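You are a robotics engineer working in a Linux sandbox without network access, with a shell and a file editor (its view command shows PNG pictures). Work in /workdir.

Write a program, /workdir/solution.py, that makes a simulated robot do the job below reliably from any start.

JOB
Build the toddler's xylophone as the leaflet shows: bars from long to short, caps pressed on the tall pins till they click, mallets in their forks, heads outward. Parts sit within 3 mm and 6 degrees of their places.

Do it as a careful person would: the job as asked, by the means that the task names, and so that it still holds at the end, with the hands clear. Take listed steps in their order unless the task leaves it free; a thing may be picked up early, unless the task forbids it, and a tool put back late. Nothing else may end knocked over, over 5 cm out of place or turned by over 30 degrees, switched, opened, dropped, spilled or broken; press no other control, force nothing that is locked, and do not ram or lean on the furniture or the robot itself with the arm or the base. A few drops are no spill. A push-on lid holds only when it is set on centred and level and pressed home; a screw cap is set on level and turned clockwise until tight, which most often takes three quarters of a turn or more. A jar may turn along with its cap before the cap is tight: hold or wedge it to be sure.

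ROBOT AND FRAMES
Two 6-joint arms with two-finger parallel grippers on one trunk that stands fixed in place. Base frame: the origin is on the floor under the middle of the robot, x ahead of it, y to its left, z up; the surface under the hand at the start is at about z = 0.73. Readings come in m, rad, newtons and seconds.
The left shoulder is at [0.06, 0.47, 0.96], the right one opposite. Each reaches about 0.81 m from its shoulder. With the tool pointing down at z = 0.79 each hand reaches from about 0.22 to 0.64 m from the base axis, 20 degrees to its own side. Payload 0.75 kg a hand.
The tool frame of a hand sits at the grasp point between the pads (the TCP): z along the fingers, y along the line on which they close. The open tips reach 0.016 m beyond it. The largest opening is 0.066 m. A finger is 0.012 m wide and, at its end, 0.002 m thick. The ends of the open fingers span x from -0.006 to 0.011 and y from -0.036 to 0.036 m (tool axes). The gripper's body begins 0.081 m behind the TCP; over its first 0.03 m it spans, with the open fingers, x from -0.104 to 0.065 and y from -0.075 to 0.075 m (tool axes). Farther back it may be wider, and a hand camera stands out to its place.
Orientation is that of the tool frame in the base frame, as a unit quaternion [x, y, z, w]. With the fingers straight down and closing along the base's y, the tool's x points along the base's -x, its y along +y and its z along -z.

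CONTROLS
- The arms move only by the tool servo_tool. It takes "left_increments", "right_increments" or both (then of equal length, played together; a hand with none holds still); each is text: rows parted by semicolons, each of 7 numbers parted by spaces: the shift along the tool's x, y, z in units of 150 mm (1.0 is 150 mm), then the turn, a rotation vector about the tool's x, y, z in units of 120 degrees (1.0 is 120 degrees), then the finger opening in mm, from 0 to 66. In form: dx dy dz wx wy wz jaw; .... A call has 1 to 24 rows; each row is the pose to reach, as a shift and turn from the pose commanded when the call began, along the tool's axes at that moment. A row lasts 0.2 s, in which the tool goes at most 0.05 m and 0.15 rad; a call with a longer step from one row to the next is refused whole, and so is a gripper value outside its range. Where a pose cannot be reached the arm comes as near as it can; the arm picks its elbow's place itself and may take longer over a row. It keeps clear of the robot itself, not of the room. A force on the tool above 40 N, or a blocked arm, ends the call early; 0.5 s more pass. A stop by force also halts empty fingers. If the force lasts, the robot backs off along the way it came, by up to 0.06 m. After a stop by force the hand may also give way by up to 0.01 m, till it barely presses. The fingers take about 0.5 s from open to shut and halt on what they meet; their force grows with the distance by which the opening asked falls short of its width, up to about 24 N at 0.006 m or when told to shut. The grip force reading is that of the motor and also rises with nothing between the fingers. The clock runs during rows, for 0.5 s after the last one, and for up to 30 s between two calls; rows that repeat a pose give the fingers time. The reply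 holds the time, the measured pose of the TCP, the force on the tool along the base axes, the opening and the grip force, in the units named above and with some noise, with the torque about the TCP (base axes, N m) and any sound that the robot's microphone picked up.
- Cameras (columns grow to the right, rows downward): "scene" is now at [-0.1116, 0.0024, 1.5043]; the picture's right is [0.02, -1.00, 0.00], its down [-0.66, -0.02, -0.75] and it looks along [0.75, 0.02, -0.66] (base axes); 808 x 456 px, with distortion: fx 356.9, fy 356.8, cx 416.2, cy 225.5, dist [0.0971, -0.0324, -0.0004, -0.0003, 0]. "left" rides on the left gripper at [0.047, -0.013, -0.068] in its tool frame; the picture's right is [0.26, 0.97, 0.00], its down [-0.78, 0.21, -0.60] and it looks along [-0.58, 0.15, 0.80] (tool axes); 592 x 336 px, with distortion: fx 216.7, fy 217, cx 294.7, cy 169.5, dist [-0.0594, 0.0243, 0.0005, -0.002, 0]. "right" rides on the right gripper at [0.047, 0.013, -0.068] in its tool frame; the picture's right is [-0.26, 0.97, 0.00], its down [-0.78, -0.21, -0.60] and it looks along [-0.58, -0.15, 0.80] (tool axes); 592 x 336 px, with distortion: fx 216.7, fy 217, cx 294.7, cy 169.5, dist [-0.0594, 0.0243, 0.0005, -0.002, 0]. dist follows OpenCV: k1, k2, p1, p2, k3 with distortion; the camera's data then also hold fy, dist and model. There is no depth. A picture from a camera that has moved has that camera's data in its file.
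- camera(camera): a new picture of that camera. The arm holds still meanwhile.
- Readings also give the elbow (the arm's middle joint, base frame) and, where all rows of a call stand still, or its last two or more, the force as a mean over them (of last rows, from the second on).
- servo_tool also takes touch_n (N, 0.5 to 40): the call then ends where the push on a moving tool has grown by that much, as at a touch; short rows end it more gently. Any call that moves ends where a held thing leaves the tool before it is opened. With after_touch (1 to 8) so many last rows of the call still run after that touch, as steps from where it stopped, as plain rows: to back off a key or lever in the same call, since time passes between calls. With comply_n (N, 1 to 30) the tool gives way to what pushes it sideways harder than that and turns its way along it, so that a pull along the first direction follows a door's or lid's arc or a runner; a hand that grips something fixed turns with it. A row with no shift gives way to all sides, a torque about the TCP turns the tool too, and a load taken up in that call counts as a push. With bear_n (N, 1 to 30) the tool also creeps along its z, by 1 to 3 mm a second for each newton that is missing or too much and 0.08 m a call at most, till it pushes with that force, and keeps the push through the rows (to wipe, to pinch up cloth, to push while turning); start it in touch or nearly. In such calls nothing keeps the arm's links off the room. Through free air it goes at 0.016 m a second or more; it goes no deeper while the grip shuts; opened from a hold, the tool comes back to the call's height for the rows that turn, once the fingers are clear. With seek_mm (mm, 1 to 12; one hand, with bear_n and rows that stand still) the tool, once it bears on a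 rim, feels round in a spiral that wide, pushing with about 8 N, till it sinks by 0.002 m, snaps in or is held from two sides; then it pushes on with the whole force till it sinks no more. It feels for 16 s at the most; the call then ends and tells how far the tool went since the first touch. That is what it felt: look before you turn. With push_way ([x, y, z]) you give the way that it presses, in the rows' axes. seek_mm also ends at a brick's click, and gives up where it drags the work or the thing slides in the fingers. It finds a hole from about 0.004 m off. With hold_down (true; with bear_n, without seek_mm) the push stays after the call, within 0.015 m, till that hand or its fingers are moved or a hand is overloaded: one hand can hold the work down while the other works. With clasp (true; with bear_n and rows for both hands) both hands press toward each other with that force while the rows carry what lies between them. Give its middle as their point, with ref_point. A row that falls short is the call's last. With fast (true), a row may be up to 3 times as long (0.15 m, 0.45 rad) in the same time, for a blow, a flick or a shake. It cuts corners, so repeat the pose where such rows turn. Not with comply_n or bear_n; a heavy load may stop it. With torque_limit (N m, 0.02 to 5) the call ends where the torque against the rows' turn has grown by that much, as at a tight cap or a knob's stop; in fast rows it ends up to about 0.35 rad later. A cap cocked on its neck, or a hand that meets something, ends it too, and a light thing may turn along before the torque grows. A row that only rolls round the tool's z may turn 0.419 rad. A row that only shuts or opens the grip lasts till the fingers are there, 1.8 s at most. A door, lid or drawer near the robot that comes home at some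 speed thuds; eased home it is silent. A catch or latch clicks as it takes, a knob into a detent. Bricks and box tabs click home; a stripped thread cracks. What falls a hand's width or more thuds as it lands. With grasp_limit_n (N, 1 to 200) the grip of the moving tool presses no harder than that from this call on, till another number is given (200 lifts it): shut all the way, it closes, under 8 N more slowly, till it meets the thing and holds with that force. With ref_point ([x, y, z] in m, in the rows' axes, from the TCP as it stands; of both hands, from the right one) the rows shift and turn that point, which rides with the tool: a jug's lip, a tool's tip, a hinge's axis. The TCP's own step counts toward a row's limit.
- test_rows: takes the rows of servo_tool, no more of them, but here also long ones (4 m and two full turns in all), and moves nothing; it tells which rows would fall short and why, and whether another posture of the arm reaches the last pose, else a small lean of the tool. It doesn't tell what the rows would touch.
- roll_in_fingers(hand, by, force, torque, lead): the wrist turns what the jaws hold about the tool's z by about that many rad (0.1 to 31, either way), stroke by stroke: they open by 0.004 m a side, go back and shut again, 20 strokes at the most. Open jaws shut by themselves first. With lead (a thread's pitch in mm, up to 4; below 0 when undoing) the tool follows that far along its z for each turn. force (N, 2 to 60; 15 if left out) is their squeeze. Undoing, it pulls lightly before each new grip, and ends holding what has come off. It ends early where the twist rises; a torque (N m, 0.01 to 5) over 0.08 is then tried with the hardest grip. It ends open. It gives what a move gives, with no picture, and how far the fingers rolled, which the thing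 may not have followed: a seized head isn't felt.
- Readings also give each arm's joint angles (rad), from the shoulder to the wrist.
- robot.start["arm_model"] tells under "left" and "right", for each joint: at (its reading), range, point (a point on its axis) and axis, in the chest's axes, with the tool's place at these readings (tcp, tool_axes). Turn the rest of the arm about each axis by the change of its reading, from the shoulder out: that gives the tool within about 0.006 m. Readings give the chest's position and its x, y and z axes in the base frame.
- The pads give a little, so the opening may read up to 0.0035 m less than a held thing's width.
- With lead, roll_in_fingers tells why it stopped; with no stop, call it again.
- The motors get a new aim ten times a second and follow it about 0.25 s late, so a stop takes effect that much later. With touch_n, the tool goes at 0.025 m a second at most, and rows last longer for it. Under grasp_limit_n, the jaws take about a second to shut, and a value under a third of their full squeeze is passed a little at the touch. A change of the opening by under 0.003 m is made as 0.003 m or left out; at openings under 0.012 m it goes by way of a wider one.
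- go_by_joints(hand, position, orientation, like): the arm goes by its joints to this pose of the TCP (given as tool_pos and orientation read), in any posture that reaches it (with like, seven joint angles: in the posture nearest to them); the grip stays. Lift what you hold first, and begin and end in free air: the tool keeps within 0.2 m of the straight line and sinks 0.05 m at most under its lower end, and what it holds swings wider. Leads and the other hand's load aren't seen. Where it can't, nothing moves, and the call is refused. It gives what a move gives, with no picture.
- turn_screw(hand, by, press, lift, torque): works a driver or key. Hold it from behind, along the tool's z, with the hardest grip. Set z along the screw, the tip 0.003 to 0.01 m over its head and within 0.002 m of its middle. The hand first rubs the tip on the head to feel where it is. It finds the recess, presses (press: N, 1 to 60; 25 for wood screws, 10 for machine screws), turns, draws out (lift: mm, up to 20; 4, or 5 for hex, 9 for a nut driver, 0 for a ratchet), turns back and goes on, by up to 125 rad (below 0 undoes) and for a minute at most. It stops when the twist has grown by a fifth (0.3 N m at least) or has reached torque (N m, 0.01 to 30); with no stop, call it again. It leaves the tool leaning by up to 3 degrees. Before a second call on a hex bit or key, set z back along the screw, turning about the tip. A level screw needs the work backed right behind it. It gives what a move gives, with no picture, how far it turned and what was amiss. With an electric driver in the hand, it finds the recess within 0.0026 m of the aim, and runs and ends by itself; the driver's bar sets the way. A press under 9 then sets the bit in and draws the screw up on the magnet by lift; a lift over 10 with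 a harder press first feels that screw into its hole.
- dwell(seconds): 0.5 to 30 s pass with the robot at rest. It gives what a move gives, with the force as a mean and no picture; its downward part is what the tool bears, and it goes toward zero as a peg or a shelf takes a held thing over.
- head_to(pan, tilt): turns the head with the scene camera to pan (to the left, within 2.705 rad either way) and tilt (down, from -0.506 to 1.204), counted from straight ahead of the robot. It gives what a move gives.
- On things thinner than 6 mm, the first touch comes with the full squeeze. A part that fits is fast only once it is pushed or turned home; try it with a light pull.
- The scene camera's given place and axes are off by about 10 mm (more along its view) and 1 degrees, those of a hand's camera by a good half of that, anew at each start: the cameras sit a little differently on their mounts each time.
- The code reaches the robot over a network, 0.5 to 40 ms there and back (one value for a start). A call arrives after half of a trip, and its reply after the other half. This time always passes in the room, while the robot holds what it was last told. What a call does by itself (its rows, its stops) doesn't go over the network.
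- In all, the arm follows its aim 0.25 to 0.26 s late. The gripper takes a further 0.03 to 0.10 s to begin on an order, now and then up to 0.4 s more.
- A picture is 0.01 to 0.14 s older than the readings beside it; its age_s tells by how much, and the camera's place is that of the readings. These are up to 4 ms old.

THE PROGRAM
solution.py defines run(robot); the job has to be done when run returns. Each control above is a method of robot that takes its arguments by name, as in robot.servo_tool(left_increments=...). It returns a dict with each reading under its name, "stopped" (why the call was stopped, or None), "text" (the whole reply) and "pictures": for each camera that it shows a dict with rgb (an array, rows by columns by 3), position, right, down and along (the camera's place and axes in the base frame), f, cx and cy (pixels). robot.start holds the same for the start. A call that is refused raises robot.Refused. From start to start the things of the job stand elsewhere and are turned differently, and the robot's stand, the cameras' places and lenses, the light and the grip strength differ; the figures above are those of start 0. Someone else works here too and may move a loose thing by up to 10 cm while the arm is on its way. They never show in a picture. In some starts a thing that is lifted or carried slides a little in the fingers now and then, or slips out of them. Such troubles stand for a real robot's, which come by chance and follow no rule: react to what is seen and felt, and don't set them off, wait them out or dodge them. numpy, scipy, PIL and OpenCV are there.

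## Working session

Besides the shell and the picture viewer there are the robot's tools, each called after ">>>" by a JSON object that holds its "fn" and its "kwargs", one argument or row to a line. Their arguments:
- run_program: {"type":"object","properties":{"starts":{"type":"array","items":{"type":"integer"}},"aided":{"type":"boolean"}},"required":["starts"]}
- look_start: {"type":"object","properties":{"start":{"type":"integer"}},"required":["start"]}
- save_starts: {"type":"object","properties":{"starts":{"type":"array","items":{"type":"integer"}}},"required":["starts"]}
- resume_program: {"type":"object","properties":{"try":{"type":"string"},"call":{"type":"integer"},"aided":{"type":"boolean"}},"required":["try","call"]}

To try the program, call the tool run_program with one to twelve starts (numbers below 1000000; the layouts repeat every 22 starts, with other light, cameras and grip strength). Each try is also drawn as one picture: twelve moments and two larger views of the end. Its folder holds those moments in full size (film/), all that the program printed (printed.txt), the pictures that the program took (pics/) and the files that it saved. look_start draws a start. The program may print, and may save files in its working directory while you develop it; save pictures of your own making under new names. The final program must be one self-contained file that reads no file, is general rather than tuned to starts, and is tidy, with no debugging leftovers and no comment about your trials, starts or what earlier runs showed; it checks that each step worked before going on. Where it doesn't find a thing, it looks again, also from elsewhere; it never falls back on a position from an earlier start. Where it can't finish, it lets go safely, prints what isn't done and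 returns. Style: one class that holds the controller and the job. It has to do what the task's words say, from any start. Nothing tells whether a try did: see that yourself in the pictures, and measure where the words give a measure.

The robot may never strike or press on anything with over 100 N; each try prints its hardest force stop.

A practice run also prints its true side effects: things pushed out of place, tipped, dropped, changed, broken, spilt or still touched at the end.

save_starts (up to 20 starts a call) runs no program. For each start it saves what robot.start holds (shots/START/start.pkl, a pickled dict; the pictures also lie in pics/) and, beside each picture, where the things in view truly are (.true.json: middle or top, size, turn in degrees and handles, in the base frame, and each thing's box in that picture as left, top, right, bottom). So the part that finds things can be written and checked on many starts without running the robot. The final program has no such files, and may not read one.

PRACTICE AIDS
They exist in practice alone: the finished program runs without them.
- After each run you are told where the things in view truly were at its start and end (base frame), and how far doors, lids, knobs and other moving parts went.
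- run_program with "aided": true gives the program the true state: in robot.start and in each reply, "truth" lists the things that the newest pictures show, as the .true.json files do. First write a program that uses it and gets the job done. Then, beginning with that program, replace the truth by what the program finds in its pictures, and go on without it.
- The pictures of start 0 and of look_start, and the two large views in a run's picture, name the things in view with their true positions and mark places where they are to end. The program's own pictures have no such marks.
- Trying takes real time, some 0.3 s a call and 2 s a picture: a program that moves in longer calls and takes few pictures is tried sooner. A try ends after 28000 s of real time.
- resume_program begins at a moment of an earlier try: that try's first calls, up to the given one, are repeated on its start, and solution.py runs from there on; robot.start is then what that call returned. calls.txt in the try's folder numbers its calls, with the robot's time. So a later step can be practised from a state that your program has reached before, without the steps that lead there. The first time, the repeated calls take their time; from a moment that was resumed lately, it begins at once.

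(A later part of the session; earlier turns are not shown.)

```bash
cd /workdir && grep "found cap" runs/023_start37/o.txt | head -8 | cut -c1-100; grep -v "  frame\|KEY\|  held\|  lined\|press" runs/023_start37/o.txt | awk '($1>=418 && $1<=460) || ($1>=508 && $1<=530) || ($1>=605 && $1<=700)' | cut -c1-170
```

```text
39 58 found cap [387.9  94.2   7.   -0.   -0.    0. ] 1.00 58
39 58 found cap [686.2 293.8   7.   -0.   -0.   -0. ] 1.00 58
39 58 found cap [712.1 260.3   7.   -0.    0.   -0. ] 1.00 58
39 58 found cap [ 724.  -265.8    7.    -0.     0.     0. ] 1.00 58
39 58 found cap [ 390.2 -321.3    7.    -0.    -0.     0. ] 1.00 58
39 58 found cap [ 372.1 -260.8   -2.     0.    -0.    -0. ] 1.00 58
39 58 found cap [345.2 298.8  -1.  -36.9  84.5  36.8] 1.00 58
39 58 found cap [ 609.7 -468.5   -2.     0.  -180.     0. ] 0.93 54
422 709   verify cap [0.1 0.1 0.3] 1.00 58
422 709 DONE the green bar's cap
422 709 route cap right final cost 1.44 [ 361.9 -254.9    8.8] az -30 tilt 40 xz 0.64 lee 0.55
425 714   check cap [ 370.8 -262.6    3.   -83.1   59.    83.3] d [-1.3 -1.7  5. ] 0.91 42
425 714 SETBACK the cap isn't as it was
426 716 route cap right final cost 3.07 [ 367.6 -253.4   15.4] az -71 tilt 45 xz -0.71 lee 0.42
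428 720   check cap [ 371.8 -262.7   -1.    16.1  -89.1   16.1] d [ 1.  -0.1 -4. ] 0.91 53
428 720 SETBACK the cap isn't as it was
429 722 route cap right rest [280.   60.   -1.   80.2 -61.5  80.2] cost 3.53 [ 365.9 -264.9   11.6] az 21 tilt 10 xz 0.18 lee 0.15
431 728   check cap [ 369.1 -263.    -7.    12.3  -89.3   12.3] d [-2.7 -0.3 -6. ] 0.67 39
434 732   check cap [ 368.5 -263.6   -7.9   10.9  -89.5   10.9] d [-0.7 -0.6 -0.9] 0.78 45
438 737   gripped w 14.6 short 2.7 [ 1.4 -0.  -2.5]
439 738 route cap right rest [280.    0.   -1.  100.8 -41.8 100.8] cost 2.48 [283.8  -3.8  14.3] az 135 tilt 10 xz 0.17 lee 0.38
446 754 route cap right final cost 1.28 [284.4  -5.9  11.4] az 135 tilt 45 xz -0.71 lee 0.30
448 758   check cap [279.9  -2.3  -1.   99.4 -43.4  99.4] d [ 0.3 -1.1  0. ] 0.95 55
451 762   check cap [280.3  -3.2  -1.   99.4 -43.4  99.4] d [ 0.4 -0.9  0. ] 0.84 49
453 765   gripped w 14.6 short -0.3 [ 0.4 -0.   0. ]
454 766 route cap right final cost 0.52 [580.9  -9.2  59.9] az 30 tilt 45 xz 0.71 lee 0.18
456 771 SETBACK the cap has shifted in the fingers
456 771 route cap right rest [ 500. -340.    7.   -0.    0.   75.] cost 3.57 [ 495.8 -359.3   21.8] az 75 tilt 57 xz 0.83 lee 0.44
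510 858   check cap [ 391.1 -320.9    7.    -0.2    0.    -6. ] d [ 0.4 -0.1  0. ] 1.00 58
512 860   gripped w 14.6 short 0.7 [ 1.3  0.  -0.3]
513 862 route cap right final cost 0.05 [583.5 -56.1  62.7] az 60 tilt 35 xz 0.57 lee 0.21
514 865 STOPPED servo_tool stopped in row 7 (right hand): the held thing left the tool; the commanded pose is now the measured one []
514 865 SETBACK a move was cut short: stopped in row 7 (right hand): the held thing left the tool; the commanded pose is now the measured one
516 868 route cap right final cost 0.29 [ 493.3 -332.4   15.8] az -45 tilt 35 xz 0.57 lee 0.53
519 874   check cap [ 503.1 -345.     7.     0.    -0.1   75. ] d [ 2.  -4.8  0. ] 1.00 58
523 880   check cap [ 503.3 -345.2    7.    -0.    -0.1   78. ] d [ 0.1 -0.1  0. ] 1.00 58
525 883   gripped w 15.0 short 0.5 [ 0.3 -0.  -0.3]
526 884 route cap right final cost 0.12 [583.1 -56.8  62. ] az 60 tilt 35 xz 0.57 lee 0.22
607 1033 found cap [575.4 -39.2  62.9 -96.2  38.9 131. ] 1.00 50
607 1033 route cap left rest [ 280.   -0.   -2.   -0.    0. -150.] cost 2.11 [568.4 -35.4  74.5] az -30 tilt 51 xz -0.78 lee 0.15
609 1038   check cap [579.9 -43.4  57.7 -99.2  36.  133.7] d [ 4.5 -4.2 -5.2] 0.78 45
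612 1042   check cap None
612 1042 SETBACK the cap isn't as it was
618 1056 found cap [ 467.  -247.6    7.    -0.    -0.    -0. ] 1.00 58
618 1056 route cap right final cost 0.06 [ 458.9 -242.9   17.5] az -30 tilt 25 xz 0.42 lee 0.45
621 1066   check cap [ 466.6 -247.6   10.8   -0.    -0.     3. ] d [-0.4 -0.   3.8] 1.00 58
625 1073   check cap [ 466.9 -247.4    7.    -0.    -0.1    3. ] d [ 0.3  0.2 -3.8] 1.00 58
628 1077   gripped w 14.6 short -1.4 [-1.   0.   1.1]
629 1078 route cap right final cost 0.74 [578.4 -94.   62. ] az 15 tilt 25 xz 0.42 lee 0.25
637 1092 entered [0.  0.2 5.6]
646 1103   verify cap [0.  0.2 1.3] 1.00 58
646 1103 DONE the purple bar's cap
680 1182 found cap [ 579.9  -15.4   61.5 -109.3   28.   104.5] 0.86 50
682 1186   check cap None
682 1186 SETBACK the cap isn't as it was
```

```bash
cd /workdir && grep "check cap\|DONE.*cap\|found\|SETBACK" runs/023_start36/o.txt | awk '$1>39 && $1<=603' | cut -c1-120 | awk '/DONE/{print;next} /found|SETB/{print;next} {k=$5 $6; if(k!=p) print; p=k}'; grep "check cap\|DONE.*cap\|found\|SETBACK\|SHOVE" runs/023_start40/o.txt | awk '$1>39' | cut -c1-130 | head -90
```

```text
250 442 found pink bar [740.  350.8  -1.4  -0.1  -0.   91.8] 1.00 138
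264 477 found pink bar [740.9 366.7  -2.7  -0.1  -0.   91.5] 0.99 136
279 519 found pink bar [744.  412.8  -2.6  -0.2  -0.1  92.9] 1.00 138
294 561 found pink bar [730.8 425.4  -2.8  -0.2  -0.1  93.7] 0.96 133
346 652   check cap [467.7 377.    7.   -0.   -0.    0. ] d [ 1.2 -0.8  0. ] 1.00 58
350 659   check cap [467.7 376.    7.    0.   -0.1   0.1] d [ 0.  -0.9  0. ] 1.00 58
369 688 DONE the red bar's cap
372 695   check cap [696.  352.9   7.    0.   -0.    0. ] d [ 1.5 -1.4  0. ] 1.00 58
375 699   check cap [696.3 352.7   7.    0.1  -0.    0. ] d [ 0.3 -0.2  0. ] 1.00 58
397 736 DONE the orange bar's cap
399 740   check cap [430.  293.2   7.   -0.   -0.1   0. ] d [ 1.3 -1.3  0. ] 1.00 58
402 744   check cap [429.9 293.3   7.   -0.   -0.2   0.1] d [-0.1  0.1  0. ] 1.00 58
421 774 DONE the yellow bar's cap
424 781   check cap [436.2 181.1   7.   -0.    0.1  -0. ] d [ 1.2 -0.7  0. ] 1.00 58
428 788   check cap [436.1 180.6   7.    0.    0.1  -3.1] d [-0.1 -0.5  0. ] 1.00 58
448 821 DONE the green bar's cap
451 826   check cap [ 369.8 -254.5   -1.  -124.8    5.1  124.9] d [ 0.2 -1.5  1. ] 1.00 54
451 826 SETBACK the cap isn't as it was
454 832   check cap [ 370.2 -254.1   -1.  -125.4    3.9  125.5] d [0.4 0.4 0. ] 1.00 58
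475 865 DONE the teal bar's cap
477 871   check cap [ 469.1 -304.6    7.     0.     0.    -0. ] d [1.2 0.1 0. ] 1.00 58
498 901 DONE the blue bar's cap
500 907   check cap [ 520.1 -310.8    7.    -0.     0.    -0. ] d [ 2.  -0.1  0. ] 1.00 58
546 987   check cap [ 338.7 -332.1   -1.   -17.5   88.7   17.5] d [-0.5 -0.6  0. ] 0.81 47
549 991   check cap [ 338.9 -331.7   -1.   -17.    88.7   17. ] d [0.3 0.4 0. ] 0.95 55
560 1012   check cap [279.5  -3.8  -2.   -0.    0.  -75. ] d [ 1.1 -3.5 -0. ] 0.91 53
563 1016   check cap [279.7  -3.5  -2.   -0.1   0.  -78. ] d [0.1 0.2 0. ] 1.00 58
601 1070 DONE the purple bar's cap
603 1072 found cap [ 561.3 -156.2   21.2   -0.     0.     0. ] 1.00 18
190 315 SHOVE teal bar right [ 714.8 -343.1    5.3   -0.3   -0.1   89. ] [ 706.2 -383.7   24. ] az 30 tilt 35 xz 0.57 way [-30. -5
202 360 found teal bar [ 687.1 -390.3    6.1    0.    -0.    89.3] 0.98 147
354 622   check cap [464.6 367.    7.   -0.   -0.    0. ] d [ 1.6 -0.6  0. ] 1.00 58
357 626   check cap [464.3 366.4   7.    0.   -0.    0. ] d [-0.3 -0.6  0. ] 1.00 58
374 651 DONE the red bar's cap
376 653   check cap [580.6 306.1   7.    0.1   0.1   0. ] d [ 1.8 -0.6  0. ] 0.97 56
379 657   check cap [580.8 306.1   7.    0.1   0.1   0.1] d [ 0.2 -0.   0. ] 1.00 58
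397 685 DONE the orange bar's cap
400 692   check cap [704.3 256.3   7.   -0.    0.    0. ] d [ 1.2 -1.9  0. ] 1.00 58
404 698   check cap [704.5 256.5   7.    0.   -0.   -3. ] d [0.2 0.2 0. ] 1.00 58
423 732 DONE the yellow bar's cap
426 738   check cap [379.5 130.7   7.    0.   -0.   -3. ] d [-0.8 -1.2  0. ] 1.00 58
430 745   check cap [379.5 130.3   7.    0.    0.   -6. ] d [ 0.  -0.4  0. ] 1.00 58
435 752 SETBACK the cap has shifted in the fingers
443 768   check cap [ 590.4 -269.2    7.    -0.    -0.     0. ] d [0.1 0.  0. ] 1.00 58
447 774   check cap [ 590.4 -269.3    7.    -0.    -0.     0. ] d [-0.  -0.2  0. ] 1.00 58
452 782 SETBACK the cap has shifted in the fingers
461 802   check cap None
461 802 found cap [ 267.8  -29.4   -2.     0.  -179.9   -0.1] 1.00 58
461 802 SETBACK the cap isn't as it was
465 815   check cap [ 268.4  -29.8   -2.    -0.  -180.    -0.1] d [ 0.6 -0.4  0. ] 1.00 58
469 821   check cap [ 268.8  -30.2   -2.    -4.7 -179.9   -0.1] d [ 0.4 -0.4  0. ] 1.00 58
483 845   check cap [311.1   0.5  -1.  -69.2 -69.4 -69.2] d [-0.9  1.3 -0. ] 0.91 53
487 852   check cap [312.5  -8.3  -5.1 -77.5 -63.5 -77.5] d [ 1.4 -8.8 -4.1] 0.74 43
487 852 SETBACK the cap isn't as it was
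490 855   check cap [311.3   0.8  -1.  -70.  -68.8 -70.1] d [-1.1  9.1  0.8] 0.97 56
493 859   check cap None
493 859 SETBACK the cap isn't as it was
497 867   check cap [ 494.2 -353.8    8.    90.9   52.2  -91. ] d [ -8.  -12.6   0. ] 1.00 58
500 871   check cap [ 494.6 -352.9    8.    90.7   52.3  -90.8] d [ 0.4  0.9 -0. ] 0.97 56
518 897 DONE the green bar's cap
520 900   check cap [ 666.4 -380.     7.    -0.    -0.    -0. ] d [-0.1  0.7  0. ] 1.00 58
525 908   check cap [ 666.  -380.2    7.    -0.1   -0.    -0. ] d [-0.3 -0.2  0. ] 1.00 58
554 960   check cap [ 588.4 -446.1    7.     0.     0.     0. ] d [0.8 0.7 0. ] 1.00 58
559 969   check cap [ 587.9 -446.     7.    -0.     0.     0. ] d [-0.4  0.1  0. ] 1.00 58
593 1028   check cap [ 656.3 -469.     7.    -0.     0.    -0. ] d [1.1 0.2 0. ] 1.00 58
597 1035   check cap [ 656.  -469.1    7.    -0.    -0.     0. ] d [-0.3 -0.1 -0. ] 1.00 58
616 1066 DONE the teal bar's cap
622 1079 found cap [311.9  -0.9  -1.  -67.5  70.4  67.5] 1.00 58
624 1088   check cap [311.2   0.3  -1.  -69.3  69.3  69.3] d [-0.7  1.2  0. ] 0.81 47
627 1092   check cap None
627 1092 SETBACK the cap isn't as it was
630 1098 found cap [312.3  -1.4  -1.  -69.6  69.   69.7] 0.98 57
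633 1106   check cap [312.3  -1.4  -1.  -68.9  69.4  69. ] d [ 0. -0.  0.] 0.95 55
636 1110   check cap [312.4  -1.4  -1.  -68.2  69.8  68.4] d [0.1 0.1 0. ] 0.86 50
648 1131   check cap [ 498.9 -258.8    8.    68.9   69.5  -68.9] d [-0.6  1.1  0. ] 1.00 58
653 1139   check cap [ 499.  -258.9    8.    69.2   69.3  -69.2] d [ 0.1 -0.1 -0. ] 0.98 57
679 1183 DONE the blue bar's cap
692 1201 found cap [568.2 -90.7  61.8 -53.2  69.6  34.7] 0.83 48
692 1201 found cap [569.5 -49.2  62.2  91.9  48.2 -95.3] 0.86 37
695 1208   check cap None
695 1208 SETBACK the cap isn't as it was
698 1214   check cap None
698 1214 SETBACK the cap isn't as it was
738 1296 SETBACK the purple bar's cap can't be found
741 1303 found cap [805.  152.2  -2.    0.   -0.   -0. ] 0.92 35
744 1312   check cap [785.9 136.7  -1.  -41.9  82.8  41.9] d [-19.1 -15.4   1. ] 0.68 38
744 1312 SETBACK the cap isn't as it was
746 1314   check cap None
746 1314 SETBACK the cap isn't as it was
750 1319 found cap [ 815.2    8.    -1.  -107.    34.2  107. ] 0.60 35
752 1323   check cap None
752 1323 SETBACK the cap isn't as it was
797 1428 SETBACK the purple bar's cap can't be found
817 1478 found cap [570.4 -91.3  61.8 -55.   65.9  26.1] 0.79 46
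820 1488   check cap [ 581.5 -100.4   52.3   37.3  -96.3   66.7] d [11.1 -9.1 -9.5] 0.75 24
820 1488 SETBACK the cap isn't as it was
823 1494   check cap None
823 1494 SETBACK the cap isn't as it was
854 1575 found cap [ 576.8   67.3   60.8  104.    29.8 -113. ] 1.00 58
856 1583   check cap [ 582.5   72.6   55.8  106.2   26.6 -115.5] d [ 5.7  5.3 -5. ] 0.90 45
864 1599   check cap [ 585.7   74.4   53.7  110.    21.2 -119.5] d [ 3.2  1.8 -2.1] 0.71 22
871 1613   check cap None
871 1613 SETBACK the cap isn't as it was
903 1696 found cap [579.9 109.4  62.8  34.5 -65.2  22.7] 1.00 49
906 1703   check cap None
906 1703 SETBACK the cap isn't as it was
937 1772 found cap [571.  -68.8  63.  102.2 -47.  110.8] 0.83 48
939 1778   check cap [579.2 -58.7  63.7  94.9 -53.8 104.5] d [ 8.3 10.1  0.7] 0.57 32
939 1778 SHOVE cap right [579.2 -58.7  63.7  94.9 -53.8 104.5] [600.8 -44.5  77.2] az 60 tilt 35 xz 0.57 way [-58.1 -49.   -0. ] e
942 1787   check cap None
942 1787 SETBACK the cap isn't as it was
962 1838 found cap [578.3 128.1  62.2 102.4  33.  -69.8] 0.79 46
962 1838 found cap [576.4  86.1  63.   98.5  43.2 -86.5] 0.79 46
965 1846   check cap [591.  121.8  58.1 112.   13.4 -84.4] d [12.6 -6.3 -4.1] 0.68 30
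965 1846 SETBACK the cap isn't as it was
968 1852   check cap None
968 1852 SETBACK the cap isn't as it was
970 1854   check cap None
970 1854 SETBACK the cap isn't as it was
```

```bash
cd /workdir && awk '$1>=500 && $1<=546' runs/023_start36/o.txt | grep -v "  frame" | cut -c1-150; echo; awk '$1>=525 && $1<=593' runs/023_start40/o.txt | grep -v "  frame" | cut -c1-150;  echo; awk '$1>=526 && $1<=606' runs/023_start37/o.txt | grep -v "  frame" | cut -c1-150
```

```text
500 907   check cap [ 520.1 -310.8    7.    -0.     0.    -0. ] d [ 2.  -0.1  0. ] 1.00 58
504 913   check cap [ 520.1 -310.9    7.    -0.    -0.    -0. ] d [-0.  -0.2  0. ] 1.00 54
506 916   gripped w 14.7 short -1.2 [-0.6  0.   1.3]
507 918 route cap right final cost 0.69 [ 571.9 -145.    62.1] az 0 tilt 25 xz 0.42 lee 0.34
509 920   held d [-0.6  0.2  0.9] [ 0.3 -0.4  0.1] 1.00 25
514 930   held d [-2.2 -0.8  4.4] [-0.2 -0.5 -0.1] 0.86 24
514 930   lined [0.1 0.6 5.4] 0.5
517 935   held d [-0.9 -0.6  1.4] [-0.5  1.3 -0.3] 0.96 25
517 935   lined [0.2 0.7 9.7] 1.5
524 949   held d [-0.5 -0.2  0.8] [-0.6  0.7 -0.3] 0.93 25
524 949   lined [-0.7  0.5  9.9] 0.9
531 964   held d [-0.2 -0.3  0.2] [-0.7  0.7 -0.3] 0.86 24
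531 964   lined [0.1 0.4 9. ] 1.1
532 965 entered [0.2 0.3 5.6]
534 968 press 12 [-1.2, 0.5, 12.4] 2.6852422925027137
535 969 press 18 [1.7, 3.9, 19.0] 2.8574296449393746
536 970 press 24 [1.4, 2.8, 21.2] 3.6517358270425766
537 972 press 30 [5.5, 5.7, 22.4] 12.1061579317409
541 976   verify cap [0.6 3.4 0.4] 0.35 18
544 983   verify cap [0.6 3.8 0. ] 0.17 10
544 983 route cap right rest [280.   0.  -2.   0.   0. -60.] cost 2.29 [ 350.  -327.1    6.8] az -158 tilt 40 xz 0.64 lee 0.40
546 987   check cap [ 338.7 -332.1   -1.   -17.5   88.7   17.5] d [-0.5 -0.6  0. ] 0.81 47

525 908   check cap [ 666.  -380.2    7.    -0.1   -0.    -0. ] d [-0.3 -0.2  0. ] 1.00 58
527 912   gripped w 14.6 short -1.2 [-0.4  0.   0.9]
528 913 route cap right final cost 0.64 [578.8 -66.5  61.6] az 60 tilt 30 xz 0.50 lee 0.21
531 921   held d [-1.5 -0.6 10.1] [0.4 3.9 0.2] 1.00 30
537 933   held d [-0.4 -0.2  1.1] [-0.5  3.7 -0.2] 1.00 31
537 933   lined [ 0.6  0.6 10.2] 3.8
542 943   held d [-0.5 -0.2  0.9] [-0.6  1.4 -0.3] 1.00 32
542 943   lined [-0.6 -0.  11.4] 1.6
543 945 entered [-1.2 -0.5  1.7]
544 946 press 12 [2.8, 3.2, 12.2] 5.577089496955296
545 947 press 18 [-2.2, -1.3, 16.8] 17.047186287056025
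549 951   verify cap [0.3 2.9 0.3] 0.22 13
552 958   verify cap [1.6 3.  0.1] 0.38 22
552 958 route cap right final cost 0.15 [ 580.3 -439.6   16.7] az -45 tilt 30 xz 0.50 lee 0.39
554 960   check cap [ 588.4 -446.1    7.     0.     0.     0. ] d [0.8 0.7 0. ] 1.00 58
559 969   check cap [ 587.9 -446.     7.    -0.     0.     0. ] d [-0.4  0.1  0. ] 1.00 58
561 972   gripped w 15.0 short -0.7 [0.1 0.  1. ]
562 973 route cap right final cost 0.56 [578.7 -65.7  61.7] az 60 tilt 30 xz 0.50 lee 0.21
565 981   held d [ 0.2  0.3 -0.1] [ 0.1 -0.4  0.1] 0.84 36
572 995   held d [ 0.  0. -0.] [0.1 0.1 0.1] 0.90 38
572 995   lined [-0.3  0.9 11. ] 0.3
577 1005   held d [-3.5 -1.2  9.4] [0.4 3.1 0.3] 1.00 30
577 1005   lined [-0.6  2.4 -1.3] 3.1
580 1010   held d [-0.5  0.1  0.7] [-0. -1. -0.] 1.00 25
580 1010   lined [ 0.2 -0.6  9.7] 1.0
581 1012 entered [-0.2 -1.7  3.1]
583 1014 press 12 [-0.5, 0.2, 9.4] 5.46497143642196
584 1015 press 18 [2.2, 0.6, 15.4] 15.365361929519878
588 1019   verify cap [3.4 1.5 0.1] 0.36 21
591 1026   verify cap [3.  2.8 0.2] 0.27 15
591 1026 route cap right final cost 0.15 [ 648.  -462.    16.7] az -45 tilt 30 xz 0.50 lee 0.29
593 1028   check cap [ 656.3 -469.     7.    -0.     0.    -0. ] d [1.1 0.2 0. ] 1.00 58

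526 884 route cap right final cost 0.12 [583.1 -56.8  62. ] az 60 tilt 35 xz 0.57 lee 0.22
529 892   held d [1.2 0.5 0.2] [-0.2  2.3 -0.1] 0.89 39
534 902   held d [-3.9 -1.8  9.6] [0.3 5.7 0.2] 1.00 36
534 902   lined [-0.   3.5  2.1] 5.9
540 914   held d [-2.3 -0.1  3. ] [0.2 1.4 0.1] 0.93 28
540 914   lined [ 0.1 -0.4  8.7] 1.5
541 916 entered [ 0.4 -0.7  2.7]
542 917 press 12 [-1.1, 0.9, 11.0] 5.657635983632628
543 918 press 18 [-2.1, -1.1, 17.9] 14.4952080104285
547 923   verify cap [1.8 1.9 0.1] 0.14 8
550 930   verify cap [4.1 0.9 0.2] 0.21 12
550 930 route cap right rest [ 420.  -340.     8.    90.7  -52.4   90.7] cost 3.76 [ 609.7 -479.5    6.8] az 90 tilt 35 xz 0.57 lee 0.10
553 937   check cap [ 611.7 -466.9   -2.    -4.7 -179.9    0. ] d [1.9 1.6 0. ] 1.00 54
558 945   check cap [ 611.7 -466.9   -2.    -9.4 -179.6    0. ] d [0. 0. 0.] 1.00 58
560 948   gripped w 14.7 short 0.5 [-0.1  0.  -0.5]
561 950 route cap right rest [ 420.  -340.     8.    90.7  -52.4   90.7] cost 2.91 [ 415.4 -332.1   19.4] az -60 tilt 55 xz -0.82 lee 0.37
563 954   held d [-0.3  0.4  0.3] [ 0.  -2.9  0. ] 0.89 25
569 964 route cap right final cost 1.10 [ 424.4 -345.3   20.4] az 120 tilt 45 xz -0.71 lee 0.44
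571 969   check cap [ 419.1 -335.1    8.    89.4  -53.7   89.3] d [-1.9  4.5  0. ] 0.95 55
574 973   check cap [ 418.9 -334.6    8.    89.6  -53.4   89.6] d [-0.2  0.5 -0. ] 0.91 53
576 976   gripped w 14.6 short -0.2 [ 1.3 -0.  -0.8]
577 977 route cap right final cost 0.11 [577.8 -50.4  61.1] az 15 tilt 45 xz 0.71 lee 0.26
579 982   held d [ 0.5  0.3 -0.1] [-0.1  0.8 -0.1] 0.80 33
583 989   held d [-0.1  0.   0. ] [-0.2  0.1 -0.2] 0.83 34
583 989   lined [ 0.   0.5 11.2] 0.4
584 991 entered [0.  0.3 3.6]
586 994 press 12 [4.2, 3.3, 11.0] 2.6334520703049575
587 995 press 18 [2.3, 2.9, 18.6] 2.724383602798419
588 996 KEY heard snap
588 996 press 24 [3.7, 3.2, 22.5] 3.422445123474886
592 1001   verify cap [0.6 0.2 1.5] 1.00 58
592 1001 DONE the blue bar's cap
```

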